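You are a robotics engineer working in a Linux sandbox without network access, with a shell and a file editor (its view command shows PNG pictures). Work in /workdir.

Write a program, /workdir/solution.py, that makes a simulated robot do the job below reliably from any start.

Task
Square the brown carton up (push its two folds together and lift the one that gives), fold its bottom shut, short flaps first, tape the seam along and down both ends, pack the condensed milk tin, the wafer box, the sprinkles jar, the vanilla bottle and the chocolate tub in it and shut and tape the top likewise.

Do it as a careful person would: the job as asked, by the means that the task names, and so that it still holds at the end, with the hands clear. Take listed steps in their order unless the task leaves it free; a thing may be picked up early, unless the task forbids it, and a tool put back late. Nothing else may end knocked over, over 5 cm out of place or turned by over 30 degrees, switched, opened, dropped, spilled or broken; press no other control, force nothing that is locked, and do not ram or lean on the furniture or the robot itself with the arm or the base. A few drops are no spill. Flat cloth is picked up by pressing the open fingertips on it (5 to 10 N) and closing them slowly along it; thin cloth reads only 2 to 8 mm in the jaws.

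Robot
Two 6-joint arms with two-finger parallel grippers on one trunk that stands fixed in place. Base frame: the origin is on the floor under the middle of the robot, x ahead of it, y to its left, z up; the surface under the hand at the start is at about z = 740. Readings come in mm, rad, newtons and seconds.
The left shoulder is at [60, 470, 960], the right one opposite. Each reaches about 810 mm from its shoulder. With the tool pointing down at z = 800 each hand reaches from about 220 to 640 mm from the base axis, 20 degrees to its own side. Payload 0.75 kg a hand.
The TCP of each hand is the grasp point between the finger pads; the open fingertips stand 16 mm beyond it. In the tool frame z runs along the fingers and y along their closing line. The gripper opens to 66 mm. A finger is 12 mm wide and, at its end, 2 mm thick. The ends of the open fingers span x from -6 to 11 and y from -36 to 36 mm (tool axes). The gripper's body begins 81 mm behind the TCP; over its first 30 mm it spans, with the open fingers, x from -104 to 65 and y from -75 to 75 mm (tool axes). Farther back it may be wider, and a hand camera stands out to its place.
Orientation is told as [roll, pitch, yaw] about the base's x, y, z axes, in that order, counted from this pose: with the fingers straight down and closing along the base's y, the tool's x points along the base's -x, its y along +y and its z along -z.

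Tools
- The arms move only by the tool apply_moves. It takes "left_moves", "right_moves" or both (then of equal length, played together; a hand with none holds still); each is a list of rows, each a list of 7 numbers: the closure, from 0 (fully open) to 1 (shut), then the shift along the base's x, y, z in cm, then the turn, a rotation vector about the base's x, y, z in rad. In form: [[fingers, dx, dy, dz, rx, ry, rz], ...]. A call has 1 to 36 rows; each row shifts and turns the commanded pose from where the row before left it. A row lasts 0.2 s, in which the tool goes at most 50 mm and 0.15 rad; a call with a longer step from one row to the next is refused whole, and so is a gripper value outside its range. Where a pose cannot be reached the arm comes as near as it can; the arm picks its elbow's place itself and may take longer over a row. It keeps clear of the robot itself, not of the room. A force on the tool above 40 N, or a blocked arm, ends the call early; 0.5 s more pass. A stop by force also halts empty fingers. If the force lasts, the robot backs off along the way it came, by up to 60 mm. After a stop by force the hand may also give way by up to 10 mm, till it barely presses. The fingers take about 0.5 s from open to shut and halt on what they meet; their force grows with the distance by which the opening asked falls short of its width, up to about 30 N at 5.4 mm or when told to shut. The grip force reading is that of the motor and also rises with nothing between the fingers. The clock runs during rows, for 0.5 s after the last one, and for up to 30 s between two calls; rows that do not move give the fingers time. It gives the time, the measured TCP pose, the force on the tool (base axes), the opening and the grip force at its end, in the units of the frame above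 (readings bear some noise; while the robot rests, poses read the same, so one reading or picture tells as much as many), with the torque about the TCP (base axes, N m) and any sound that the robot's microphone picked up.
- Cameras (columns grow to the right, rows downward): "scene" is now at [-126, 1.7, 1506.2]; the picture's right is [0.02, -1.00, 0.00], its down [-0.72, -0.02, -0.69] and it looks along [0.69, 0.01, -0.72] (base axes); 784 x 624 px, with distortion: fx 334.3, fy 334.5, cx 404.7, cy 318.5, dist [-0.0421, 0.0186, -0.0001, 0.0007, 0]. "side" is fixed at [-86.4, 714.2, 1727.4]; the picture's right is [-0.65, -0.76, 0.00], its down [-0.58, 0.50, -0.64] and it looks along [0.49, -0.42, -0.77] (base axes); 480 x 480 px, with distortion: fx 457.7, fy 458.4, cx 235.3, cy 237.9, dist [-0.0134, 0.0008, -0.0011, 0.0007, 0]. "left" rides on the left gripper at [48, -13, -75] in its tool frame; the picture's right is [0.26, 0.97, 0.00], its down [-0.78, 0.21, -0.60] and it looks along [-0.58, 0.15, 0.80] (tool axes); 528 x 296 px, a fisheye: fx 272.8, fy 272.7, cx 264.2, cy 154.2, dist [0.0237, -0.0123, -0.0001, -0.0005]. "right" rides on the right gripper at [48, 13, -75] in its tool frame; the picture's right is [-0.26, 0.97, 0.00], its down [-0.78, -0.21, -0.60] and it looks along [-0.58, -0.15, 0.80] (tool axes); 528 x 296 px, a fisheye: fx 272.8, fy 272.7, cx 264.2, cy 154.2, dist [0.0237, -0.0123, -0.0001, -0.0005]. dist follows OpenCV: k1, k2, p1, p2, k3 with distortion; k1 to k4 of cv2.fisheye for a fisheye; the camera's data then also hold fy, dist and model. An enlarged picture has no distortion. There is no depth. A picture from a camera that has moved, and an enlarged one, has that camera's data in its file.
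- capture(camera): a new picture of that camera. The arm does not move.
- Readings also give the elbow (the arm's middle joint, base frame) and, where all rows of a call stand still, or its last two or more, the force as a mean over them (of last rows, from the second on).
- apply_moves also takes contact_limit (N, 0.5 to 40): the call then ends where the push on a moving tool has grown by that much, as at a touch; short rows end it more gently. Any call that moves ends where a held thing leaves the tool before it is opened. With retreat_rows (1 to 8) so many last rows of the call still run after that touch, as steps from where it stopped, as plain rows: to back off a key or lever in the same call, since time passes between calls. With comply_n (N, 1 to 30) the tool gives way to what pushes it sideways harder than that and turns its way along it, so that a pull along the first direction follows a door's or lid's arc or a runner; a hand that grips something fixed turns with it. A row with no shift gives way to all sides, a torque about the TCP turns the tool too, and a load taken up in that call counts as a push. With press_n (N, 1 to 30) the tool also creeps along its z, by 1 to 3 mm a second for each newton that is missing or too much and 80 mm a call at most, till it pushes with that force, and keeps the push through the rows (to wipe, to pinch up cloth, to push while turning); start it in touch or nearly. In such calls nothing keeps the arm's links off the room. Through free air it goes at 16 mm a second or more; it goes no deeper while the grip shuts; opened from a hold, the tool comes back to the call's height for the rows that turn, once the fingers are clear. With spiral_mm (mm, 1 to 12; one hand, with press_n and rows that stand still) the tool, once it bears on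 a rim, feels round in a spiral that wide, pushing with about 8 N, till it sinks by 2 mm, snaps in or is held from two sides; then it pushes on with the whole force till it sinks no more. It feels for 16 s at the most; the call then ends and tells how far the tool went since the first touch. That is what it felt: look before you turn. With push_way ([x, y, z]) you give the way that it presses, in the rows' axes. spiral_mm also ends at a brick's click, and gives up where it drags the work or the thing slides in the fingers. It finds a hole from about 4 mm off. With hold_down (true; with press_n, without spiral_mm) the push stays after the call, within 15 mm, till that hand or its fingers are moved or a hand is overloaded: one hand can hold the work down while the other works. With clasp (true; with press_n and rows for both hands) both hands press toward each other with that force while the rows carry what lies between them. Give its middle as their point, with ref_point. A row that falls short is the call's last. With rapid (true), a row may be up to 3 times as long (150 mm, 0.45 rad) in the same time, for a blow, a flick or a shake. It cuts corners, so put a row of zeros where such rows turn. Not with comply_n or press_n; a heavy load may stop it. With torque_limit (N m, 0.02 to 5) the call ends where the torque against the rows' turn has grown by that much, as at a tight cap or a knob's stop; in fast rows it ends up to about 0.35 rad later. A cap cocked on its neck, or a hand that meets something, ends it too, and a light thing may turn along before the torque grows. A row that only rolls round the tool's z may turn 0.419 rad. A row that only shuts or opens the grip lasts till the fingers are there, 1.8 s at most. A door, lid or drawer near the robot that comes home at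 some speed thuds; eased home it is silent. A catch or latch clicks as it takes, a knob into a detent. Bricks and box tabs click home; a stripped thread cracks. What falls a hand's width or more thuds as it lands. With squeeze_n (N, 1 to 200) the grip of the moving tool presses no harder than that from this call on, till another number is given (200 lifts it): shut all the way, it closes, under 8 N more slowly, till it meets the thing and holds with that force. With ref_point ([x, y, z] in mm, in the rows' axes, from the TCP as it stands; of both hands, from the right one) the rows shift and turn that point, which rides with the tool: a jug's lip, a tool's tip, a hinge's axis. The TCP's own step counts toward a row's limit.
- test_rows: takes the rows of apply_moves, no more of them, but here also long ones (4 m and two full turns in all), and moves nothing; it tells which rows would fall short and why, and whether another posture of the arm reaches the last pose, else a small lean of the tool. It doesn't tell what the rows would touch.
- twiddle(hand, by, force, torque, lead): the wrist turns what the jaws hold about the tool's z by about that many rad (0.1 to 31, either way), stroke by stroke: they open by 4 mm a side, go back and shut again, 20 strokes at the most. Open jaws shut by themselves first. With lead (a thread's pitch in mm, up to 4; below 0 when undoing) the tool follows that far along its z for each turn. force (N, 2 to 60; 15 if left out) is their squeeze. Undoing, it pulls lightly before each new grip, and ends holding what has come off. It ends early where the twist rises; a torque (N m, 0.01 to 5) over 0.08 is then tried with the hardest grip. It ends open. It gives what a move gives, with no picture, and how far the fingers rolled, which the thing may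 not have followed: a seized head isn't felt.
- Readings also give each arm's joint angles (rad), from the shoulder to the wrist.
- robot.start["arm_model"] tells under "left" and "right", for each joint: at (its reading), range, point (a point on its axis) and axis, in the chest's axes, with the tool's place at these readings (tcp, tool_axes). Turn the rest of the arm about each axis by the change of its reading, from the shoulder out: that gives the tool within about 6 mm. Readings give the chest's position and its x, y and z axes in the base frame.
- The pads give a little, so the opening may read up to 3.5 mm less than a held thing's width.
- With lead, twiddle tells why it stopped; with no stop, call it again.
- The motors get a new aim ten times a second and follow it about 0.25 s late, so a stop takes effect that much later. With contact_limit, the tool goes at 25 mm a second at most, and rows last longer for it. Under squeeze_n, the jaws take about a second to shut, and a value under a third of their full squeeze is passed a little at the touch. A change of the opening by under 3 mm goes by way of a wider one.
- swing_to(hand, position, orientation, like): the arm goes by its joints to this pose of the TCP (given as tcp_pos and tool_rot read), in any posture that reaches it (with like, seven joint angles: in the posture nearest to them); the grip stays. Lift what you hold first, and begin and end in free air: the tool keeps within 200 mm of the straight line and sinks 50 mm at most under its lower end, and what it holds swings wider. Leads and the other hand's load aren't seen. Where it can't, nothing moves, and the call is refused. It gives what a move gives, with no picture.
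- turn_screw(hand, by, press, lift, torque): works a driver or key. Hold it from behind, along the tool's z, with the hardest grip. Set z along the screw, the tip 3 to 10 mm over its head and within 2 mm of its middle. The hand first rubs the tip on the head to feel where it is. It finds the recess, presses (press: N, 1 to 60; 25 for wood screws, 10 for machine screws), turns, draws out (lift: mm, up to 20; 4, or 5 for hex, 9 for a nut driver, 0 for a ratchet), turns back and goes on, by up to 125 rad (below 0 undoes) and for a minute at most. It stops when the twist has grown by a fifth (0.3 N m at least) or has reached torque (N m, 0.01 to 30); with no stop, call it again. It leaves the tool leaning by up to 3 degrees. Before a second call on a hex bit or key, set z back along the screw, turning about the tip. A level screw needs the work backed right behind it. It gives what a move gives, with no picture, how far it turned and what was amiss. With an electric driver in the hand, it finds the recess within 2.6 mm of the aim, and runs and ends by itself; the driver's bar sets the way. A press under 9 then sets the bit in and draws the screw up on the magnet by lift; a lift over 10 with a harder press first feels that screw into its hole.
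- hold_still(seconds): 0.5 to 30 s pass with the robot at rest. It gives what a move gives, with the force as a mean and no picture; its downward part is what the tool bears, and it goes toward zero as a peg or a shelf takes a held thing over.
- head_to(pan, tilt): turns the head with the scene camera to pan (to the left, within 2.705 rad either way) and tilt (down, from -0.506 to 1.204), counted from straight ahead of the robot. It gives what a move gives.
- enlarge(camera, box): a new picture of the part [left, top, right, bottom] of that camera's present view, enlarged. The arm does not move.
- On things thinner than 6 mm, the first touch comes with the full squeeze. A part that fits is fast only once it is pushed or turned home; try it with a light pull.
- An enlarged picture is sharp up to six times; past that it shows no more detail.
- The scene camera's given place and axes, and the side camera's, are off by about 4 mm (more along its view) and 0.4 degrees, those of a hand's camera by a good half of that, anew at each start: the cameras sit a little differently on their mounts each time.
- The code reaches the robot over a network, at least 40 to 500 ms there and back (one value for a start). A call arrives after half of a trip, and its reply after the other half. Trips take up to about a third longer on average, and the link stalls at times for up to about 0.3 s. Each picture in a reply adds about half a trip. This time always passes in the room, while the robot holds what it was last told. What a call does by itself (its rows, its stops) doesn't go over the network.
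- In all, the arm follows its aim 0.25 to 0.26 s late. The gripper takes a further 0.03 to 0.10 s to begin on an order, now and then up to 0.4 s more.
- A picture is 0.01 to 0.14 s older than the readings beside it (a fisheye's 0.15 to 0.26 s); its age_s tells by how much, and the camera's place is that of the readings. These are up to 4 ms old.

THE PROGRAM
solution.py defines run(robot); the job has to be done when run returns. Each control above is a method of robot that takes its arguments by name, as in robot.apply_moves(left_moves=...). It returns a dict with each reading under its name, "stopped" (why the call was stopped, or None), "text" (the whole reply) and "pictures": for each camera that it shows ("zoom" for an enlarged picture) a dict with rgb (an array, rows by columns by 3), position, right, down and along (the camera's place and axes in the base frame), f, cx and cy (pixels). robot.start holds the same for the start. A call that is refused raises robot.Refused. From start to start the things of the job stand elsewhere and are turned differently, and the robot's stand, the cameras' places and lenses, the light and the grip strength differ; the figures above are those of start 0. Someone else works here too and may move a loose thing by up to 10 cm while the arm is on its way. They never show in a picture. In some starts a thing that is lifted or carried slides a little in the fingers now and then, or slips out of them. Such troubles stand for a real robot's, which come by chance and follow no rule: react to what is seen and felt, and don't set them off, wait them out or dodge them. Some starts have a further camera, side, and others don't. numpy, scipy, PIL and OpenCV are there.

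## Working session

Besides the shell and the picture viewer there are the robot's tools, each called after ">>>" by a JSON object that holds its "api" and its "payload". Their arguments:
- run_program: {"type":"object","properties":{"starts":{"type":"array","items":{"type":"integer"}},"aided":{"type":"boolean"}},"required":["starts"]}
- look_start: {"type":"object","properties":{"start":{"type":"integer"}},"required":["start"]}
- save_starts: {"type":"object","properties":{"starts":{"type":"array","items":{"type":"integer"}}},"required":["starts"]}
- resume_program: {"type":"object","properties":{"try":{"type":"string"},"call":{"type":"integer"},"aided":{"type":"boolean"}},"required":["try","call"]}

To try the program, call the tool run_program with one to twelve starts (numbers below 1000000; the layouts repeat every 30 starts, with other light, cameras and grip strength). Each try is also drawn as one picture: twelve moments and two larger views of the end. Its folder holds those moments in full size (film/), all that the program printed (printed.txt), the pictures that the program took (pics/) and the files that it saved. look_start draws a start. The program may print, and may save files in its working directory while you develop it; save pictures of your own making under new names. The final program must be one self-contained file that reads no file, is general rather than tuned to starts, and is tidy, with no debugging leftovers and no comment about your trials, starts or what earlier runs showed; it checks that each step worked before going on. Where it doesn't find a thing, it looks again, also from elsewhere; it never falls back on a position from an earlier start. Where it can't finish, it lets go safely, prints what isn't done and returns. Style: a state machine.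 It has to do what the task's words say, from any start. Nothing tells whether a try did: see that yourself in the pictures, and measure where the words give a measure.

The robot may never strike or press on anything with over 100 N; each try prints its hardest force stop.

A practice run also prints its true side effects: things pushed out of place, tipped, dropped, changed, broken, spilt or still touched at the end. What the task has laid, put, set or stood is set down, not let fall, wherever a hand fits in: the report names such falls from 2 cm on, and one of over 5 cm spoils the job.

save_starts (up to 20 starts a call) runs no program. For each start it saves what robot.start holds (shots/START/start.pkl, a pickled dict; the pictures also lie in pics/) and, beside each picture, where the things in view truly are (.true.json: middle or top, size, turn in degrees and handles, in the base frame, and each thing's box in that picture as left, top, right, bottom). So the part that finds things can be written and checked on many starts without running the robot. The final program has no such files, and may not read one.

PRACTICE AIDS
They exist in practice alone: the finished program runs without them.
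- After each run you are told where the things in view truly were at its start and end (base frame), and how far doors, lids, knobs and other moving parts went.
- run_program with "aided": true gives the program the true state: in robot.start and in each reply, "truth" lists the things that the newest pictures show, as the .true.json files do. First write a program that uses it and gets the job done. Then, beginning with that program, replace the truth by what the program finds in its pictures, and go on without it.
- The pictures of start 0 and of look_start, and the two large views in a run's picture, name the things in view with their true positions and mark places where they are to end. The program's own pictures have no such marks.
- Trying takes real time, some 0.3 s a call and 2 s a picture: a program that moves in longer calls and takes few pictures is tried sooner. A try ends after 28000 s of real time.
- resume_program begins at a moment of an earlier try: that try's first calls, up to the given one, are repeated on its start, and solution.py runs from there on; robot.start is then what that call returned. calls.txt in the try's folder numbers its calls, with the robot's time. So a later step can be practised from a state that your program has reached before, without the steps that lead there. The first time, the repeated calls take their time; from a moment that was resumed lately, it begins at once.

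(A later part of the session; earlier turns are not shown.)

```bash
cd /workdir; cat src/p2.py src/p4.py
```

```text
# ---------------------------------------------------------------- the things

LONG, SHORT, WALL, FLAP, BOARD = 200.0, 150.0, 111.0, 75.0, 3.5
FLOOR = TABLE + 2 * BOARD
NEAR, FAR, BACK, FRONT = range(4)


class Carton:
    """The carton. Its axes are a along the long walls, b across them and c toward the end that is being shut.

    The corner is the angle between its walls. A flap's angle counts inward from the plane of its wall."""

    def __init__(self, centre, axes, corner=90.0, flaps=(0, 0, 0, 0), far_flaps=0.0):
        self.centre, self.axes, self.corner = np.array(centre, float), axes, corner
        self.flaps, self.far_flaps = np.array(flaps, float), far_flaps
        self.a, self.b, self.c = axes.T
        self.yaw = bearing(self.a)
        self.pose = np.r_[self.centre[:2], self.yaw]

    @classmethod
    def lying(cls, x, y, yaw, corner=2.0):
        a = heading(yaw)
        return cls([x, y, TABLE + BOARD + SHORT / 2 * sin(corner)], np.column_stack([a, Z, np.cross(a, Z)]), corner)

    @classmethod
    def standing(cls, x, y, yaw, upright, corner=90.0, flaps=(0, 0, 0, 0)):
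        """Upright on its shut bottom, or bottom up on its open top flaps."""
        foot = BOARD / 2 if upright else FLAP + 1
        return cls([x, y, TABLE + foot + WALL / 2], turn(Z, yaw), corner, flaps, 90.0 * upright)

    def moved(self, pose):
        return Carton([*pose[:2], self.centre[2]], turn(Z, pose[2] - self.yaw) @ self.axes, self.corner, self.flaps, self.far_flaps)

    def folded(self, angles):
        return Carton(self.centre, self.axes, self.corner, [angles.get(k, self.flaps[k]) for k in range(4)], self.far_flaps)

    def sheared(self, corner):
        """The carton with another angle between its walls, its back wall staying in place, or the wall that it lies on."""
        shift = SHORT / 2 * (self.a * (cos(self.corner) - cos(corner)) + self.b * (sin(self.corner) - sin(corner)))
        return Carton(self.centre + shift * (-1 if self.b[2] > 0.5 else 1), self.axes, corner, self.flaps, self.far_flaps)

    def at(self, a, b, c):
        """A point, counted from the middle of the rim."""
        return self.centre + self.axes @ [a, b, c + WALL / 2]

    def wall(self, k):
        """The middle of a wall's board, its outward normal, its direction and its half length."""
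        across = self.a * cos(self.corner) + self.b * sin(self.corner)
        sign = 1 if k in (FAR, BACK) else -1
        if k in (NEAR, FAR):
            out = sign * np.cross(across, self.c)
            return self.centre + sign * LONG / 2 * self.a + BOARD / 2 * out, out, across, SHORT / 2
        return self.centre + sign * (SHORT / 2 * across + BOARD / 2 * self.b), sign * self.b, self.a, LONG / 2

    def flap(self, k, angle, radius, off=0.0, along=0.0, end=1):
        """The point of a flap at a radius from its crease, so far outside the middle of its board."""
        middle, out, way, _ = self.wall(k)
        up = end * self.c
        crease = middle + (WALL / 2 - BOARD * (k in (NEAR, FAR))) * up + along * way
        return crease + radius * (cos(angle) * up - sin(angle) * out) + off * (cos(angle) * out + sin(angle) * up)

    def solids(self):
        """The four walls, the four flaps at the end in hand and the four at the other end; the third axis of each is its normal."""
        walls, flaps = [], {1: [], -1: []}
        for k in range(4):
            middle, out, way, half = self.wall(k)
            height = WALL / 2 - BOARD * (k in (NEAR, FAR))
            walls.append(Solid(middle, [half + 1.5, height, BOARD / 2], np.column_stack([way, self.c, out])))
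            for end, angle in ((1, self.flaps[k]), (-1, self.far_flaps)):
                centre = self.flap(k, angle, FLAP / 2, end=end)
                axes = [way] + [self.flap(k, angle, FLAP / 2 + r, 1 - r, end=end) - centre for r in (1, 0)]
                flaps[end].append(Solid(centre, [half - 3, FLAP / 2, BOARD / 2], np.column_stack(axes)))
        return walls + flaps[1] + flaps[-1]


class Gun:
    """The tape gun, told by its roller and its axes: x from the handle to the roller, y toward the roll, z along the roller."""

    ROLL, ROLL_RADIUS, HALF_WIDTH = np.array([-104.5, 60.0, 0.0]), 53.0, 29.0
    HANDLE = np.array([-190.0, 34.0, 0.0])
    WEIGHT, WEIGHT_AT = 3.7, np.array([-125.0, 45.0, 0.0])
    BALLS = np.array([[0, 5, 0, 32], [-50, 20, 0, 36], [-104.5, 60, 0, 58], [-235, 34, 0, 20], [-280, 34, 0, 20]], float)

    def __init__(self, x, y, yaw):
        self.roller, self.yaw, self.axes = np.array([x, y, TABLE + self.HALF_WIDTH]), yaw, turn(Z, yaw)

    @classmethod
    def by_roll(cls, pose):
        return cls(*(pose - turn(Z, pose[2]) @ cls.ROLL)[:2], pose[2])

    def at(self, point):
        return self.roller + np.asarray(point) @ self.axes.T

    def solids(self):
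        return [Solid(self.at(self.ROLL), [0, 0, self.HALF_WIDTH], radius=self.ROLL_RADIUS),
                Solid(self.at([-30, 10, 0]), [42, 22, self.HALF_WIDTH], self.axes),
                Solid(self.at([-215, 34, 0]), [80, 11, 17], self.axes)]

    @staticmethod
    def hold(angle):
        """Tool axes on the handle, in the gun's axes, with the hand leaning over the tail."""
        return turn(Y, -angle) @ TOOL_DOWN @ turn(Z, 180)


# Half sizes of the flat sides, radius, height, width in the jaws, how far below the top it is gripped,
# radius and height of the lid, colour of the top, and the place (a, b, turn) in the carton.
Kind = namedtuple('Kind', 'half radius height width depth lid colour slot')
GOODS = {
    'condensed milk tin': Kind((0, 0), 27.0, 66.0, 54.0, 9.0, (27.0, 3.0), 'silver', (-35, -42, 0)),
    'wafer box': Kind((35, 18), 0.0, 80.0, 36.0, 10.0, (18.0, 0.0), 'blue', (44, -28, 90)),
    'sprinkles jar': Kind((0, 0), 22.0, 75.0, 44.0, 11.0, (21.0, 12.0), 'pink', (38, 41, 0)),
    'vanilla bottle': Kind((0, 0), 17.0, 82.0, 34.0, 23.0, (10.0, 13.0), 'black', (-75, -1, 0)),
    'chocolate tub': Kind((0, 0), 23.0, 54.0, 46.0, 7.0, (23.5, 7.0), 'yellow', (-39, 29, 0)),
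}


class Good:
    """One of the things to pack, told by its centre and its axes."""

    def __init__(self, name, centre, axes):
        self.name, self.kind, self.centre, self.axes = name, GOODS[name], np.array(centre, float), axes
        self.stands = axes[2, 2] > 0.5
        self.yaw = bearing(axes[:, 0] if self.stands else axes[:, 2])
        self.floor = self.centre[2] - np.abs(axes[2]) @ [*self.kind.half, self.kind.height / 2] - self.kind.radius * (not self.stands)

    @classmethod
    def standing(cls, name, x, y, yaw=0.0, floor=TABLE):
        return cls(name, [x, y, floor + GOODS[name].height / 2], turn(Z, yaw))

    def turned(self, angle):
        return Good(self.name, self.centre, turn(Z, angle) @ self.axes)

    def solid(self):
        return Solid(self.centre, [*self.kind.half, self.kind.height / 2], self.axes, self.kind.radius)


# ---------------------------------------------------------------- strokes

ROLLING_YAW = -65


def lying_point(carton, u, v, z):
    """A point over the table, from the middle of a lying carton's lowest wall: u toward its right fold and v toward its top."""
    return (carton.centre + (u - SHORT / 2 * cos(carton.corner)) * carton.a - v * carton.c) * LEVEL + (TABLE + z) * Z


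def squaring_strokes(carton, height):
    """For each hand the phases of opening a flat carton; the right fingertip meets its fold at a height."""
    def left(u, z, tilt=24):
        return placed(lying_point(carton, u, -43, z), tool_axes(lean(carton.a, tilt) - 0.15 * carton.c, -carton.a), TIP_EDGE)

    def right(u, z):
        return placed(lying_point(carton, u, -43, z), tool_axes(lean(-carton.a, 23) - 0.2 * carton.c, carton.a), TIP_EDGE)

    def opened(corner):
        slide, push = np.interp(corner, [40, 85], [0, 60]), np.interp(corner, [10, 28, 50], [14, 5, 1])
        radius, tilt = SHORT - np.interp(corner, [20, 50], [0, 1.5]), np.interp(corner, [40, 90], [24, 45])
        extra = np.interp(corner, [20, 50], [height - 10, 0])
        return (left(slide - LONG / 2 + push - BOARD * sin(corner), 10 * sin(tilt), tilt),
                right(slide + LONG / 2 + radius * cos(corner) - push, BOARD + extra + radius * sin(corner)))

    down = [(left(-111, 70), right(260, 80)), (left(-111, 15), right(260, 20)), (left(-110, 3), right(260, height)), (left(-105, 3), right(254, height))]
    phases = {
        'down': down,
        'push': [(left(-86, 3), right(236, height))] + [opened(corner) for corner in (4, 8, 12)],
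        'lift': [opened(corner) for corner in range(16, 41, 4)],
        'open': [opened(corner) for corner in range(44, 97, 4)],
        'ease': [opened(corner) for corner in range(88, 39, -8)],
        'off': [(left(-85, 70, 30), right(250, 130)), (left(-100, 200, 30), right(275, 200))],
        'lower': [opened(corner) for corner in (32, 24, 16, 8, 2)] + down[::-1],
    }
    return {name: dict(zip(SIDES, map(list, zip(*poses)))) for name, poses in phases.items()}


def joined(phases, *names):
    """For each hand one stroke through some phases, or through all."""
    return {side: sum((phases[name][side] for name in names or phases), []) for side in SIDES}


def standing_stroke(tube, target, swivel):
    """For the right hand the way to pinch an opened carton's upper flap, carry it upright and set it down."""
    def onto(depth, pitch, height):
        R = tool_axes(-tube.c * cos(pitch) - Z * sin(pitch), tube.a) @ turn(Y, -swivel)
        return placed(tube.flap(BACK, 0, FLAP - depth, height, -5), R)

    pinch = [onto(-4, 48, 60), onto(3, 48, 0), onto(27, 36, -6), onto(45, 20, 0)]
    down = [placed(target.flap(BACK, 0, FLAP - 45, along=-5) + height * Z, turn(target.a, tilt) @ leaning(-target.a, swivel))
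            for height, tilt in ((35, 10), (15, 5), (0, 2))]
    if tube.c[2] > 0.5:
        pinch = [placed(tube.flap(BACK, tube.flaps[BACK], FLAP - depth, along=-5), leaning(-tube.a, swivel)) for depth in (-60, -10, 20, 45, 30, 10, 10)]
        return pinch + down[1:]
    (p, R), half = pinch[-1], blend(pinch[-1], down[0], 0.4)
    return pinch + [(p + [20, 0, 130], turn(tube.a, 10) @ R), (half[0] * LEVEL + 1010 * Z, half[1])] + down


def finger(point, R, toward):
    """The pose of the open hand that brings to a point the tip of the finger on one side."""
    return (*placed(point, R, [5, np.sign(R[:, 1] @ toward) * 33, 16]), 0)


def clasping(side, centre, yaw, roll, pitch, push):
    """The pose of a hand that pushes so far into an end wall, rolled about the fingers and pitched down by a share."""
    sign = 1 if side == 'left' else -1
    line = heading(yaw if side == 'left' else ROLLING_YAW)
    R = turn(line, roll) @ tool_axes(sign * line, -sign * Z)
    upper = np.sign(R[2, 1]) if pitch else 0
    point = centre - sign * heading(yaw) * (LONG / 2 + BOARD - push) + 33 * abs(upper) * Z
    return (*placed(point, turn(np.cross(Z, sign * line), pitch * (28 if side == 'left' else 45)) @ R, [5, 33 * upper, 16]), 0)


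def centring_strokes(carton, target):
    """For each hand the way to clasp the end walls, shift the carton over the table and let go."""
    start, end = (place.centre + (12.5 if carton.far_flaps else -12.5) * Z for place in (carton, target))
    keys = [(start + 110 * Z, carton.yaw, -30), (start, carton.yaw, -20), (start, carton.yaw, 10),
            (end, target.yaw, 10), (end, target.yaw, -20), (end + 110 * Z, target.yaw, -35)]
    left = [[placed(centre + 25 * Z - heading(yaw) * (LONG / 2 + BOARD - push), leaning(heading(yaw), tilt)) for centre, yaw, push in keys]
            for tilt in (50, 44, 38)]
    return {'left': easiest('left', left), 'right': [clasping('right', centre, yaw, -90, 1, push) for centre, yaw, push in keys]}


def flipping_strokes(carton, target):
    """For each hand the ways to clasp the end walls, lift, roll the carton over, set it down and let go."""
    middle, yaw = (carton.centre + target.centre) / 2 * LEVEL + [-15, 50, 950], ROLLING_YAW
    start, end = carton.centre - 12.5 * Z, target.centre + 12.5 * Z
    phases = {
        'down': [(start + 110 * Z, carton.yaw, -90, 1, -30), (start, carton.yaw, -90, 1, -20)],
        'clasp': [(start, carton.yaw, -90, 1, 10)],
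        'lift': [(start + 50 * Z, (carton.yaw + yaw) / 2, -90, 0.75, 10), (middle, yaw, -90, 0, 10)],
        'roll': [(middle, yaw, roll, 0, 10) for roll in range(-60, 91, 30)],
        'lower': [(end + 90 * Z, (target.yaw + yaw) / 2, 90, 0.75, 10), (end + 25 * Z, target.yaw, 90, 1, 10), (end, target.yaw, 90, 1, 10)],
        'loose': [(end, target.yaw, 90, 1, -20)],
        'off': [(end + 90 * Z, target.yaw, 90, 1, -35)],
    }
    return {name: {side: [clasping(side, *key) for key in keys] for side in SIDES} for name, keys in phases.items()}


def taping_pose(carton, hold, a, c, slant):
    """The tool pose that brings the gun's roller to a point in the plane of the seam, the handle slanting ahead of upright."""
    x, (roller, angle) = -Z * cos(slant) + carton.a * sin(slant), hold
    return placed(carton.at(a, -3, c), np.column_stack([x, np.cross(-carton.b, x), -carton.b]) @ Gun.hold(angle), roller)


def taping_strain(carton):
    """The greatest torque (N m) that the right shoulder has to bear when the gun is at either end of the seam."""
    hold, load = (-Gun.HANDLE @ Gun.hold(56), 56), ((Gun.WEIGHT_AT - Gun.HANDLE) @ Gun.hold(56), -Gun.WEIGHT * Z)
    return max(max((torques('right', q, [load])[1] for q in postures('right', *taping_pose(carton, hold, *key))), default=np.inf)
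               for key in ((135, -48, -42), (-123, -8, 52)))


def spanning_stroke(carton):
    """The way of the open right hand down onto both short flaps, its camera staying clear of the front flap."""
    return [placed(carton.at(0, -27, height), leaning(carton.b, -2)) for height in (100, 7, -21)]


def tip_on_flap(carton, k, R, angle, radius, off, along=0.0):
    return placed(carton.flap(k, angle, radius, off, along), R)


def flap_axes(carton, k, swivel, tilt, roll):
    return leaning(turn(Z, swivel) @ -carton.wall(k)[1], tilt, roll)


def spreading_strokes(carton, flaps):
    """With shut fingers, from inside the carton, each hand bends a flap outward so far that it stays out of the way."""
    hands = {NEAR: (0, 35, 0), FAR: (0, 18, 90), BACK: (40, 38, 180), FRONT: (0, 18, 90)}
    keys = [(0, 120, -32), (0, 50, -30)] + [(angle, 52, np.interp(angle, [-70, -15], [-2, -16])) for angle in range(-15, -131, -15)]
    keys += [(-130, 52, -2), (-90, 52, -14), (-60, 70, -40)]
    return {side: [tip_on_flap(carton, k, flap_axes(carton, k, *hands[k]), *key, -60 * (k >= BACK)) for key in keys] for side, k in zip(SIDES, flaps)}


def raising_strokes(carton, flaps):
    """With shut fingers, from under its edge, each hand brings a spread flap up."""
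    hands, strokes = {NEAR: (0, 40, 0), FAR: (-20, 35, -90), BACK: (40, 40, 180), FRONT: (-10, 35, 0)}, {}
    for side, k in zip(SIDES, flaps):
        rest = carton.flaps[k]
        keys = [(rest, 125, -50), (rest, 110, 20), (rest, 62, 22)]
        keys += [(angle, 60, np.interp(angle, [-60, 0], [16, 3])) for angle in np.linspace(rest + 15, 20, 7)] + [(0, 62, 35), (0, 120, 45)]
        strokes[side] = [tip_on_flap(carton, k, flap_axes(carton, k, *hands[k]), *key, -60 * (k >= BACK)) for key in keys]
    return strokes


def sliding_strokes(carton, target, solids):
    """The places a flat carton passes on its way to a target, and the stroke of each hand that presses on it and drags it there."""
    def places(bulge):
        return [Carton.lying(*(carton.centre + t * (target.centre - carton.centre) + bulge * sin(180 * t))[:2],
                             carton.yaw + t * (target.yaw - carton.yaw)) for t in np.linspace(0, 1, 5)]

    def room(way):
        return min(solid.distance(outline(place)).min() for solid in solids for place in way[1:-1])

    way = max((places(np.array([x, y, 0])) for x in (0, -20) for y in (0, 15, 30)), key=lambda way: min(room(way), 8))
    spots = {'left': [(u, v, tilt) for tilt in (15, 22, 30, 38) for u, v in ((-60, 0), (-75, -40), (-75, -95))],
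             'right': [(u, v, tilt) for tilt in (10, 20) for u, v in ((95, 0), (95, 40), (130, 0))]}
    strokes = {}
    for side in SIDES:
        for u, v, tilt in spots[side]:
            points = [lying_point(place, u, v, 10 if side == 'left' else 13) for place in way]
            R = leaning(points[0] - SHOULDER[side], tilt)
            R = tool_axes(R[:, 2], -X) if side == 'right' else R
            strokes[side] = [placed(point, R) for point in [points[0] + 100 * Z, points[0] + 18 * Z] + points + [points[-1] + 100 * Z]]
            if ease(side, strokes[side])[0] > 15:
                break
    return way, strokes


def outline(carton):
    """Points all over a flat carton."""
    return np.array([lying_point(carton, u, v, 6) for u in np.linspace(-100, 250, 15) for v in np.linspace(-130, 130, 11)])


# The TCP and the tool axes in a good's own axes, the turn with which the hand comes onto the good, and its opening.
Grip = namedtuple('Grip', 'point axes skew opening tilt')


def manners(good, most, cants=(0,)):
    """Tilts of the hand and, for a box, turns against its sides that the closing jaws take out; the plainest first."""
    skews = [(0, 0)] if good.kind.radius else list(itertools.product((0, 13, -13, 26, -26, 35, -35), cants))
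    tilts = (0, 5, 10, 15, 22, 30, 40, 50, 60, 68) if good.stands else (30, 40, 50, 60, 68, 79, 90, 102, 114, 126, 138)
    found = [(tilt, *skew) for tilt in tilts if tilt <= most for skew in (skews if good.stands else [(0, 0)])]
    return sorted(found, key=lambda manner: np.abs(manner - X * min(most - 18, 90) * (not good.stands)) @ [1, 1.2, 2.5])


def grips(good, tilt, swivel, cant):
    ways = range(0, 360, 15) if good.kind.radius else (0, 180)
    for way, roll in itertools.product(ways, (0, 180) if tilt else (0,)):
        axes = leaning(heading(way), tilt, roll)
        point = (good.kind.height / 2 - good.kind.depth) * Z - 3 * axes[:, 0]
        point = point if good.stands else -8 * axes[:, 2] - 3 * axes[:, 0]
        yield Grip(point, axes, turn(Z, swivel) @ turn(X, cant), min(good.kind.width + 22 + abs(swivel) + abs(cant), 66), tilt)


def grip_pose(good, grip):
    return good.centre + good.axes @ grip.point, good.axes @ grip.axes


def gripped(good, grip, pose):
    """A good where a hand at a pose holds it."""
    axes = pose[1] @ grip.axes.T
    return Good(good.name, pose[0] - axes @ grip.point, axes)


def taking_stroke(good, grip):
    p, R = grip_pose(good, grip)
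    coming = good.axes @ grip.skew @ grip.axes
    return [(p - 50 * coming[:, 2] + 10 * Z, coming), (p, coming), (p + 20 * Z - 3 * coming[:, 2], coming)]


def setting_stroke(good, grip, height=60):
    p, R = grip_pose(good, grip)
    return [(p + height * Z, R), (p + 15 * Z, R), (p, R)]


def carrying_strokes(start, end):
    """Level ways from above one pose to above another, turning either way round; the lowest first."""
    spin = rotvec(end[1] @ start[1].T)
    for rise, way in itertools.product(range(0, 201, 20), (spin, spin - 2 * np.pi * unit(spin + 1e-9))):
        height = max(start[0][2], end[0][2]) + rise
        yield [((start[0] + t * (end[0] - start[0])) * LEVEL + height * Z, rotation(t * way) @ start[1]) for t in np.linspace(0, 1, 5)]


def held_balls(good, grip):
    """A gripped good as balls in tool axes."""
    kind = good.kind
    radius = kind.radius or kind.half[1]
    centres = np.array([[x * (kind.half[0] - kind.half[1]), 0, z * (kind.height / 2 - radius + 4)] for x in (-1, 1) for z in (-1, 0, 1)])
    return np.column_stack([(centres - grip.point) @ grip.axes, np.full(len(centres), radius + 2)])


def hand_room(side, pose, solids, opening):
    local = hand_balls(side, opening)
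    return Balls(pose[0] + local[:, :3] @ pose[1].T, local[:, 3]).clearance(solids)


def gap(good, solids):
    """The least distance of a good's sides from solids."""
    around = heading(np.arange(7.5, 360, 15))
    rim = around * good.kind.radius + np.clip(1.7 * around, -1, 1) * [*good.kind.half, 0]
    points = good.centre + np.vstack([rim + z * good.kind.height * Z for z in (-0.4, 0, 0.5)]) @ good.axes.T
    return min([solid.distance(points).min() for solid in solids], default=np.inf)
```

```bash
cd /workdir; sed -n 1,420p src/p5.py
```

```text
# ---------------------------------------------------------------- the job

FURNITURE = [Solid([550, 0, TABLE - 40], [340, 1000, 40])]
UNSEEN = [Solid([600, 0, 800], [400, 1000, 80]), Solid([800, 0, 900], [180, 1000, 150])]
REST = {'left': np.array([280.0, 430.0, 1080.0]), 'right': np.array([280.0, -520.0, 1080.0])}
MOST_STEPS, MOST_TROUBLES, MOST_REPEATS = 130, 16, 5
WIDE = 108
# The room asked for around a hand that takes a good. The map of the room errs on the safe side, so it may be cut into at need.
LEEWAYS = 6, 1, -6, -14
PAIRS = [BACK, FRONT], [NEAR, FAR]
SQUARE = range(84, 97, 3)
SHUT = dict.fromkeys(range(4), (85, 95))
SPRUNG = {**SHUT, BACK: (25, 95), FRONT: (25, 95)}


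class Job:
    """The state machine. Each state is a method that does one step, checks it and returns the next state."""

    def __init__(self, robot):
        self.arms = Arms(robot)
        self.eyes = Eyes(robot, self.arms)
        self.carton = self.gun = self.gun_place = self.flat_place = self.place = None
        self.goods, self.packed = {}, {}
        self.upright = self.shut = self.taped = False
        self.carried = self.missing = self.hold = None
        self.fold_height, self.leeway = 9.0, LEEWAYS[0]
        self.passes = self.regrips = 0

    # ---- helpers

    def station(self, upright, corner=90.0, flaps=(0, 0, 0, 0)):
        """The carton where both hands can work on it."""
        return Carton.standing(*self.place, -48 if upright else -46, upright, corner, flaps)

    def opened(self):
        """The job as it will be when the carton stands open for packing."""
        later = copy.copy(self)
        later.carton = (self.carton if self.upright else self.station(True)).folded(dict.fromkeys(range(4), -60))
        return later

    def around(self, *but):
        """All that an arm may run into, but for some things."""
        if not self.carton:
            return UNSEEN
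        things = [thing for thing in (self.carton, self.gun, self.eyes.room) if thing not in but]
        goods = [good.solid() for name, good in {**self.goods, **self.packed}.items() if name not in but]
        return FURNITURE + goods + [solid for thing in things for solid in thing.solids()]

    def begin(self, side, stroke, grip=None, but=()):
        """Take a hand to the first pose of a stroke, in the posture that suits all of it."""
        path = ease(side, stroke)[1]
        if path is None:
            raise Trouble(f'the {side} arm cannot follow its stroke')
        self.arms.travel(side, path[0], self.around(*but), grip)

    def rest(self, *sides):
        for side in sides or SIDES:
            if norm(self.arms.pose(side)[0] - REST[side]) > 30:
                self.begin(side, [(REST[side], TOOL_DOWN)])

    def begin_both(self, strokes, grip):
        """Take both hands to their strokes; the one whose place is free goes first."""
        paths = {side: ease(side, strokes[side])[1] for side in SIDES}
        if any(path is None for path in paths.values()):
            raise Trouble('an arm cannot follow its stroke')
        room = {side: body(side, paths[side][0]).clearance([self.arms.body(OTHER[side])]) for side in SIDES}
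        first = max(SIDES, key=room.get)
        if room[first] < 20:
            self.rest(OTHER[first])
        for side in (first, OTHER[first]):
            self.arms.travel(side, paths[side][0], self.around(), grip)

    def look(self, expected=None, flaps=None, corners=None, reach=12):
        """Find the carton again. Flaps gives the least and the greatest angle of those flaps that have been moved."""
        expected, flaps = expected or self.carton, flaps or {}
        play = [np.ptp(flaps[k]) / 2 if k in flaps else 7.5 * (expected.c[2] > 0.5) for k in range(4)]
        expected = expected.folded({k: np.mean(span) for k, span in flaps.items()})
        self.carton = self.eyes.carton(expected, reach, [expected.corner] if corners is None else corners, play, [good.solid() for good in self.goods.values()])
        return self.carton

    def was_moved(self):
        """Tells whether the carton lies elsewhere than it did."""
        before = self.carton
        return norm(self.look(reach=WIDE).centre - before.centre) > 12

    # ---- finding things and making room

    def tour(self):
        """Shots of the table from all outlooks that are free."""
        shots = []
        for side in SIDES:
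            for q in OUTLOOKS:
                if not self.carton or body(side, q).clearance(self.around()) > 20:
                    self.arms.travel(side, q, self.around(), 0)
                    shots.append(self.eyes.shot(side))
            for a in (-50, 50) if self.upright and side == 'right' else ():
                self.begin(side, [(self.carton.at(a, 0, 90), leaning(-np.sign(a) * self.carton.a, 12, 180))], 0)
                shots.append(self.eyes.shot(side))
            self.rest(side)
        return shots

    def survey(self):
        """Look at the table with the head and from many sides with both hands."""
        self.arms.settle()
        self.rest()
        self.eyes.aim()
        self.carton, self.gun, self.goods = self.eyes.survey(self.tour())
        self.gun_place, roll = self.gun, self.gun.at(Gun.ROLL)[1]
        self.flat_place = Carton.lying(438, max(roll + 255, -240), -94)
        y = max(roll + 225, -170)
        self.place = 381 - y / 8, y
        return self.make_room

    def swept(self):
        """The space near the table that the carton and the left hand will pass through before the goods are packed."""
        way, sliding = sliding_strokes(self.carton, self.flat_place, self.gun.solids())
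        box = self.station(True)
        solids = [Solid(flat.centre, [177, 90, 132], flat.axes) for flat in way] + [
            Solid(box.centre, [LONG / 2 + a, SHORT / 2 + b, 90], box.axes) for a, b in ((68, 0), (0, 68))]
        for strokes in (sliding, joined(squaring_strokes(self.flat_place, 10), 'down', 'push', 'lift', 'open', 'ease', 'off'),
                        joined(flipping_strokes(self.station(False), box)), *(spreading_strokes(box, flaps) for flaps in PAIRS)):
            path = ease('left', strokes['left'])[1]
            if path is not None:
                hand = body('left', path)
                low = hand.centres[..., 2] - hand.radii < TABLE + 100
                solids += [Balls(hand.centres[low], np.broadcast_to(hand.radii, low.shape)[low])] * bool(low.any())
        return solids

    def free_places(self, good, swept=(), more=0):
        """Places on the bare table that leave room around a good, first those near the right shoulder and far from the table's edge."""
        kind, spots = good.kind, grid(range(220, 660, 8), range(-150, 340, 8), [TABLE + good.kind.height])
        things = self.carton.solids() + [other.solid() for other in self.goods.values() if other is not good] + list(swept)
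        ways = unit((spots - SHOULDER['right']) * LEVEL) * (kind.half[0] - 15) * (not kind.radius)
        rooms = [[self.eyes.room.bare_around(ends) + 12] + [solid.distance(ends - z * Z) + 4 * (solid in swept) for solid in things for z in (0, 50)]
                 for ends in (spots - ways, spots + ways)]
        room = np.min(rooms, (0, 1)) - (kind.radius or kind.half[1] + 4) - more
        palm_room = np.min([solid.distance(spots + 80 * Z) for solid in self.opened().carton.solids()], 0)
        cost = np.interp(norm((spots - SHOULDER['right']) * LEVEL), [0, 620, 680], [0, 620, 780]) + 0.1 * norm(spots - good.centre)
        cost -= 3 * np.minimum(room, 30) + 1.5 * np.minimum(palm_room, 85) + 0.6 * np.minimum(spots[:, 0], 400)
        usable = (room > 15) & (palm_room > 25) & ((norm((spots - good.centre) * LEVEL) > 20) | (not good.stands))
        return [Good.standing(good.name, *spot[:2], 0 if kind.radius else bearing(spot - SHOULDER['right']))
                for spot in peaks(spots, (2000 - cost) * usable, 30, 22)]

    def make_room(self):
        """Move one of the goods that stand in the way of the work on the carton, or where the open carton would shut them off."""
        self.rest()
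        self.look(reach=WIDE)
        self.gun = self.eyes.gun(self.gun)
        self.goods, swept, self.leeway = self.eyes.goods(self.goods, []), self.swept(), LEEWAYS[-1]
        hindering = sorted((good for good in self.goods.values() if gap(good, swept) < 7), key=lambda good: gap(good, swept))
        shut_off = [] if hindering else list(itertools.filterfalse(self.opened().handy, self.goods.values()))
        for self.leeway, good in itertools.product(LEEWAYS, hindering + shut_off):
            if self.shift_good(good, self.free_places(good, swept), self.opened().handy):
                return self.make_room
        if hindering:
            raise Trouble(f'the {hindering[0].name} cannot be moved out of the way')
        return self.slide

    def slide(self):
        """Drag the flat carton to where both folds are in reach."""
        arms, flat, target = self.arms, self.carton, self.flat_place
        if (np.abs(flat.centre - target.centre) < [12, 9, 99]).all() and abs(flat.yaw - target.yaw) < 4:
            return self.square
        beyond = target.moved(target.pose + np.clip(target.pose - flat.pose, -3, 3))
        strokes = sliding_strokes(flat, beyond, self.gun.solids())[1]
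        self.begin_both(strokes, 1)
        if self.was_moved():
            return self.make_room
        arms.move(**{side: strokes[side][1] for side in SIDES})
        arms.move(**{side: strokes[side][2] for side in SIDES}, speed=40)
        for side in SIDES:
            arms[side].press(12)
        arms.move(**{side: strokes[side][2:-1] for side in SIDES}, speed=50)
        for side in SIDES:
            arms[side].press(0)
        arms.move(**{side: strokes[side][-1] for side in SIDES})
        self.look(flat.moved((flat.pose + 3 * target.pose) / 4), reach=WIDE)
        return self.slide

    # ---- setting the carton up

    def square(self):
        """Push the two folds together and lift the one that gives."""
        arms, flat = self.arms, self.carton

        def tip(side):
            p, R = arms.pose(side)
            return p + R @ TIP_EDGE

        phases = squaring_strokes(flat, self.fold_height)
        self.begin_both(joined(phases, 'down', 'push', 'lift', 'open'), 1)
        if self.was_moved():
            return self.make_room
        arms.move(**phases['down'], speed=60)
        print('   z', tip('left')[2] - TABLE, tip('right')[2] - TABLE)  #D
        phases = squaring_strokes(flat, 2 * self.fold_height + TABLE - tip('right')[2])
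        arms.move(**phases['push'], speed=20)
        print('   D', norm(tip('right') - tip('left')))  #D
        if norm(tip('right') - tip('left')) < 333:
            self.fold_height -= 1.8
            arms.shift(left=70 * Z - 20 * flat.a, right=60 * Z + 10 * flat.a)
            self.look()
            return self.slide
        arms.move(**phases['lift'], speed=60)
        print('   D', norm(tip('right') - tip('left')))  #D
        if self.look(flat.sheared(40), corners=(2, 30, 35, 40, 45)).corner < 20:
            self.fold_height += 1.3
            arms.move(**phases['lower'], speed=80)
            self.look()
            return self.slide
        for name, speed in (('open', 70), ('ease', 100), ('off', 150)):
            arms.move(**phases[name], speed=speed)
        if self.look(Carton.lying(*(flat.centre + 8 * flat.a)[:2], flat.yaw, 38), corners=range(2, 71, 4), reach=28).corner < 25:
            raise Trouble('the carton did not open')
        return self.stand

    def stand(self):
        """Take the opened carton by its upper bottom flap and stand it bottom up."""
        arms, tube = self.arms, self.carton
        target = self.station(False)
        target = target.moved(target.pose + [-14, 3, 0])
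        stroke = easiest('right', [standing_stroke(tube, target, swivel) for swivel in (12, 16, 8, 20, 4)])
        self.begin('left', [placed(target.at(-270, 60, 120), leaning(target.a, 55))], 0)
        self.begin('right', stroke, 0)
        arms.move(right=stroke[1:4], speed=80)
        arms.move(right=(stroke[3][0] + 10 * Z, None, 1), rest=2)
        if not 1 < arms.opening('right') < 7:
            raise Trouble('the hand missed the flap')
        arms.move(right=stroke[4:7], rest=2)
        arms.move(right=stroke[7:], speed=40)
        self.look(target, corners=tube.corner + np.array([-1, 1, 3]), reach=16)
        return self.fold_first_flap

    def fold_first_flap(self):
        """While the right hand holds the carton, fold its near short flap, which squares it and keeps it so."""
        held = self.carton
        shapes = [held.sheared(corner) for corner in np.linspace(held.corner, 90, 7)]
        self.carton = box = shapes[-1]
        keys = [(shapes[0], 0, 100, 35), (shapes[0], 0, 55, 25)] + [(shape, 0, 55, 4) for shape in shapes]
        keys += [(box, angle, 56 - angle / 10, 5) for angle in (10, 20, 30, 45, 60, 75, 90, 108)]
        stroke = [finger(shape.flap(NEAR, *key, -23), leaning(box.a, 55), -box.b) for shape, *key in keys]
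        self.arms.move(left=stroke[:2])
        self.arms.move(left=stroke[2:], speed=50)
        self.arms.move(left=[finger(box.flap(NEAR, *key, -33), leaning(box.a, 55), -box.b) for key in ((80, 48, 15), (30, 55, 35), (0, -14, 20), (0, -14, 3))])
        if self.look(flaps={NEAR: (20, 90)}, corners=range(60, 94, 3)).corner < 78:
            raise Trouble('the carton is not square')
        self.arms.move(right=(None, None, 0.5), rest=2)
        self.arms.move(right=(self.arms.goal('right')[0] + 70 * Z + 10 * box.a - 10 * box.b, turn(box.a, 14) @ leaning(-box.a, 10)))
        return self.fold_second_flap

    def fold_second_flap(self):
        """Fold the far short flap while the left hand backs the carton."""
        box = self.carton
        keys = [(0, 110, 27), (0, 56, 17)] + [(angle, 56 - angle / 12, 2) for angle in range(0, 106, 15)] + [(50, 56, 20)]
        stroke = [finger(box.flap(FAR, *key, -10), leaning(box.b, 8), box.a) for key in keys]
        self.arms.move(right=stroke[:2])
        self.arms.move(right=stroke[2:], speed=60)
        self.arms.move(left=[placed(box.at(-150, 0, height), leaning(box.a, 55)) for height in (0, 100)])
        self.look(flaps={NEAR: (20, 90), FAR: (20, 90)}, corners=SQUARE)
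        return self.fold_short_flaps

    def fold_short_flaps(self):
        """Push both short flaps down at once, and end with a finger of the right hand on each."""
        arms, box = self.arms, self.carton
        if box.flaps[BACK] > 35 and min(box.flaps[:2]) > 35:
            self.begin('right', spanning_stroke(box), 0)
            arms.move(right=spanning_stroke(box), speed=60)
            return self.fold_long_flaps
        near, far = np.linspace(np.minimum(box.flaps[:2], 65) - 5, [92, 76], 7).T
        left = [(near[0], 100, 40), (near[0], 50, 25)] + [(angle, 55 - angle / 6, 5) for angle in near]
        left = [tip_on_flap(box, NEAR, leaning(box.a, 60), *key) for key in left]
        R = leaning(box.b, 8)
        right = [(far[0], 100, 32), (far[0], 58, 17)] + [(angle, np.interp(angle, [50, 76], [56, 63]), 2) for angle in far]
        right = [finger(box.flap(FAR, *key, -20), R, box.a) for key in right]
        self.begin_both({'left': left, 'right': right}, 0)
        arms.move(left=left[1], right=right[1])
        arms.move(left=left[2:], right=right[2:], speed=45)
        box = self.look(flaps={NEAR: (60, 110), FAR: (70, 85)})
        arms.move(right=spanning_stroke(box)[1:], speed=45)
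        arms.move(left=[placed(box.at(-70, 0, 25), left[0][1]), placed(box.at(-135, 0, 100), left[0][1])])
        self.look(flaps={NEAR: (70, 115), FAR: (70, 115)}, corners=SQUARE)
        return self.fold_long_flaps

    def fold_long_flaps(self):
        """Fold the back flap over the short ones, hold it there and fold the front flap."""
        arms, box = self.arms, self.carton
        z = lean(turn(Z, -25) @ box.a, 52)
        R = tool_axes(z, np.cross(box.b - 0.27 * Z, z))
        keys = [(0, 110, 45), (0, 56, 35), (0, 56, 15)] + [(angle, 56, 5) for angle in range(0, 91, 15)] + [(90, 60, 5)]
        back = [finger(box.flap(BACK, *key, -60), R, -box.b) for key in keys + [(90, 60, 20), (60, 56, 35), (30, 56, 85)]]
        self.begin('left', back, 0)
        arms['right'].press(10)
        arms.move(left=back[1:3], right=(None, None))
        arms.move(left=back[3:-4], speed=40)
        arms['left'].press(12)
        arms.move(left=back[-4], rest=2)
        arms['right'].press(0)
        arms.move(right=placed(box.at(30, -40, 92), leaning(box.b, 8)))
        box = self.look(flaps={NEAR: (80, 95), FAR: (80, 95), BACK: (80, 95)})
        R = leaning(turn(Z, 20) @ box.b, 33)
        keys = [(0, 110, 52), (0, 55, 30)] + [(angle, 55, 5) for angle in (0, 15, 30, 45, 60, 75, 90, 98)] + [(60, 55, 32), (40, 55, 82)]
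        front = [tip_on_flap(box, FRONT, R, *key, -45) for key in keys]
        arms.move(right=front[:2])
        arms.move(right=front[2:-2], speed=50)
        arms['left'].press(0)
        arms.move(left=back[-3:], right=front[-3:], speed=100)
        if min(self.look(flaps={**SHUT, BACK: (0, 80), FRONT: (0, 80)}, reach=24).flaps[2:]) < 18:
            raise Trouble('a long flap did not fold')
        self.shut = True
        return self.check_tape

    # ---- taping

    def hold_long_flaps(self):
        """Hold both long flaps down with the left hand. Those of the top gape too wide for it, so the right hand helps."""
        arms, box = self.arms, self.carton
        left = [placed(box.at(-60, b * self.upright, c), leaning(box.a, 45)) for b, c in ((14, 90), (14, 35), (0, 5))]
        keys = [(15, 105, 50), (15, 55, 25)] + [(angle, 55, 5) for angle in (30, 45, 60, 75, 90, 98)] + [(90, 55, 30), (70, 55, 90)]
        right = [tip_on_flap(box, FRONT, leaning(turn(Z, 20) @ box.b, 33), *key, 30) for key in keys]
        if self.upright:
            self.begin_both({'left': left, 'right': right}, 0)
            arms.move(right=right[1:-2], speed=60)
        else:
            self.begin('left', left, 0)
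        arms['left'].press(22)
        arms.move(left=left[1:], speed=40)
        if self.upright:
            arms.move(right=right[-2:])
        if self.look(flaps={**SHUT, BACK: (25, 95)}).flaps[BACK] < 55:
            raise Trouble('the long flaps are not held down')
        self.look(flaps=SHUT)
        return self.take_gun

    def gun_stroke(self):
        """The way down onto the gun's handle, and the posture above it."""
        p = self.gun.at(Gun.HANDLE)
        strokes = [[(p + height * Z, self.gun.axes @ turn(X, cant) @ Gun.hold(43)) for height in (70, 6, 0)] for cant in (7, -7, 10, -10)]
        choices = [(stroke, trace('right', stroke, q)) for stroke in strokes for q in postures('right', *stroke[0]) if q[4] < 0 and q[5] < 0]
        choices = [(stroke, path) for stroke, path in choices if path is not None]
        if not choices:
            raise Trouble('the tape gun is out of reach')
        stroke, path = max(choices, key=lambda choice: min(margin(choice[1]).min(), 0.08))
        return stroke, path[0]

    def bear_gun(self, weight):
        R = Gun.hold(52)
        self.arms['right'].loads = [((Gun.WEIGHT_AT - Gun.HANDLE) @ R, -weight * Z)] if weight else []
        self.arms['right'].held = [np.column_stack([(Gun.BALLS[:, :3] - Gun.HANDLE) @ R, Gun.BALLS[:, 3]])] if weight else []

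    def take_gun(self):
        arms = self.arms
        arms.travel('right', self.gun_stroke()[1], self.around(), 0.2)
        self.gun = self.eyes.gun_at_hand(self.gun)
        stroke, q = self.gun_stroke()
        arms.travel('right', q, self.around())
        arms.move(right=stroke[-1], speed=50)
        arms.move(right=(None, None, 1), rest=3)
        if 17 < arms.opening('right') < 27:
            self.hold = -Gun.HANDLE @ Gun.hold(52), 52
            self.bear_gun(Gun.WEIGHT)
            arms.move(right=stroke[0], speed=40)
            if arms.opening('right') > 17 and self.eyes.held_gun('right'):
                return self.tape
        self.release_gun(stroke)
        raise Trouble('the tape gun does not sit well in the hand')

    def roll(self, *keys, **options):
        """Move the gun's roller through keys (a, c, slant)."""
        self.arms.heard = ''  #D
        self.arms.move(right=[taping_pose(self.carton, self.hold, *key) for key in keys], **options)
        print(' r', self.arms.heard.count('rip'), 'snap' * ('snap' in self.arms.heard), sep='', end='')  #D
        if not 17 < self.arms.opening('right') < 30:
            raise Trouble('the tape gun is not in the hand')

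    def tape(self):
        """See how the gun sits in the hand, and roll the tape up the far end."""
        box = self.carton
        keys = (130, 35, -35), (135, -50, -42), (0, 3, 0), (-100, -55, 58)
        self.begin('right', [taping_pose(box, self.hold, *key) for key in keys], but=[self.gun])
        self.hold = self.eyes.held_gun('left')
        if not self.hold:
            raise Trouble('the tape gun has shifted in the hand')
        self.bear_gun(7)
        low, wall = -48 if self.upright else -52, 95 - min(2 * self.passes, 4)
        self.roll((140, 10, -40), (135, low, -42), (122, low, -42), speed=80)
        self.roll((wall, low, -42), (wall, -4, -42), (118, 0, -40), speed=30)
        self.passes += 1
        return self.tape_seam

    def tape_seam(self):
        """Roll the tape along the seam, the left hand stepping aside on the way, then down the near end, and cut it there."""
        arms, box = self.arms, self.carton
        self.roll((116, 22, -28), (93, 22, -15), speed=50)
        self.roll((93, 3, -15), (30, 3, -6), speed=35)
        arms['left'].press(0)
        arms.shift(left=10 * Z, speed=30)
        arms.shift(left=30 * Z - 30 * box.a)
        R = leaning(turn(Z, -51) @ box.a, 63)
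        arms.move(left=[(*placed(box.at(-80, 40, 50), leaning(turn(Z, -42) @ box.a, 42)), 1),
                        placed(box.at(-70, 80, 40), R), placed(box.at(-10, 55, 30), R)])
        arms.move(left=placed(box.at(-10, 55, 5), R), speed=30)
        arms['left'].press(24)
        arms.move(left=(None, None))
        self.roll((-95, 3, 3), (-97, 22, 10), speed=40)
        self.roll((-124, 18, 45), (-123, -8, 52), speed=50, spin=25)
        low = -48 if self.upright else -56
        self.roll((-97, -8, 58), (-97, low, 58), speed=30)
        self.roll((-112, low - 2, 36), (-150, low, 32), (-150, 60, 20), speed=80, spin=25)
        arms['left'].press(0)
        arms.move(left=placed(box.at(-10, 55, 35), R))
        self.bear_gun(Gun.WEIGHT)
        self.rest('left')
        return self.put_gun_back

    def release_gun(self, stroke):
        if self.arms.opening('right') > 17:
            self.arms.move(right=stroke[1], speed=40)
            self.bear_gun(0)
```

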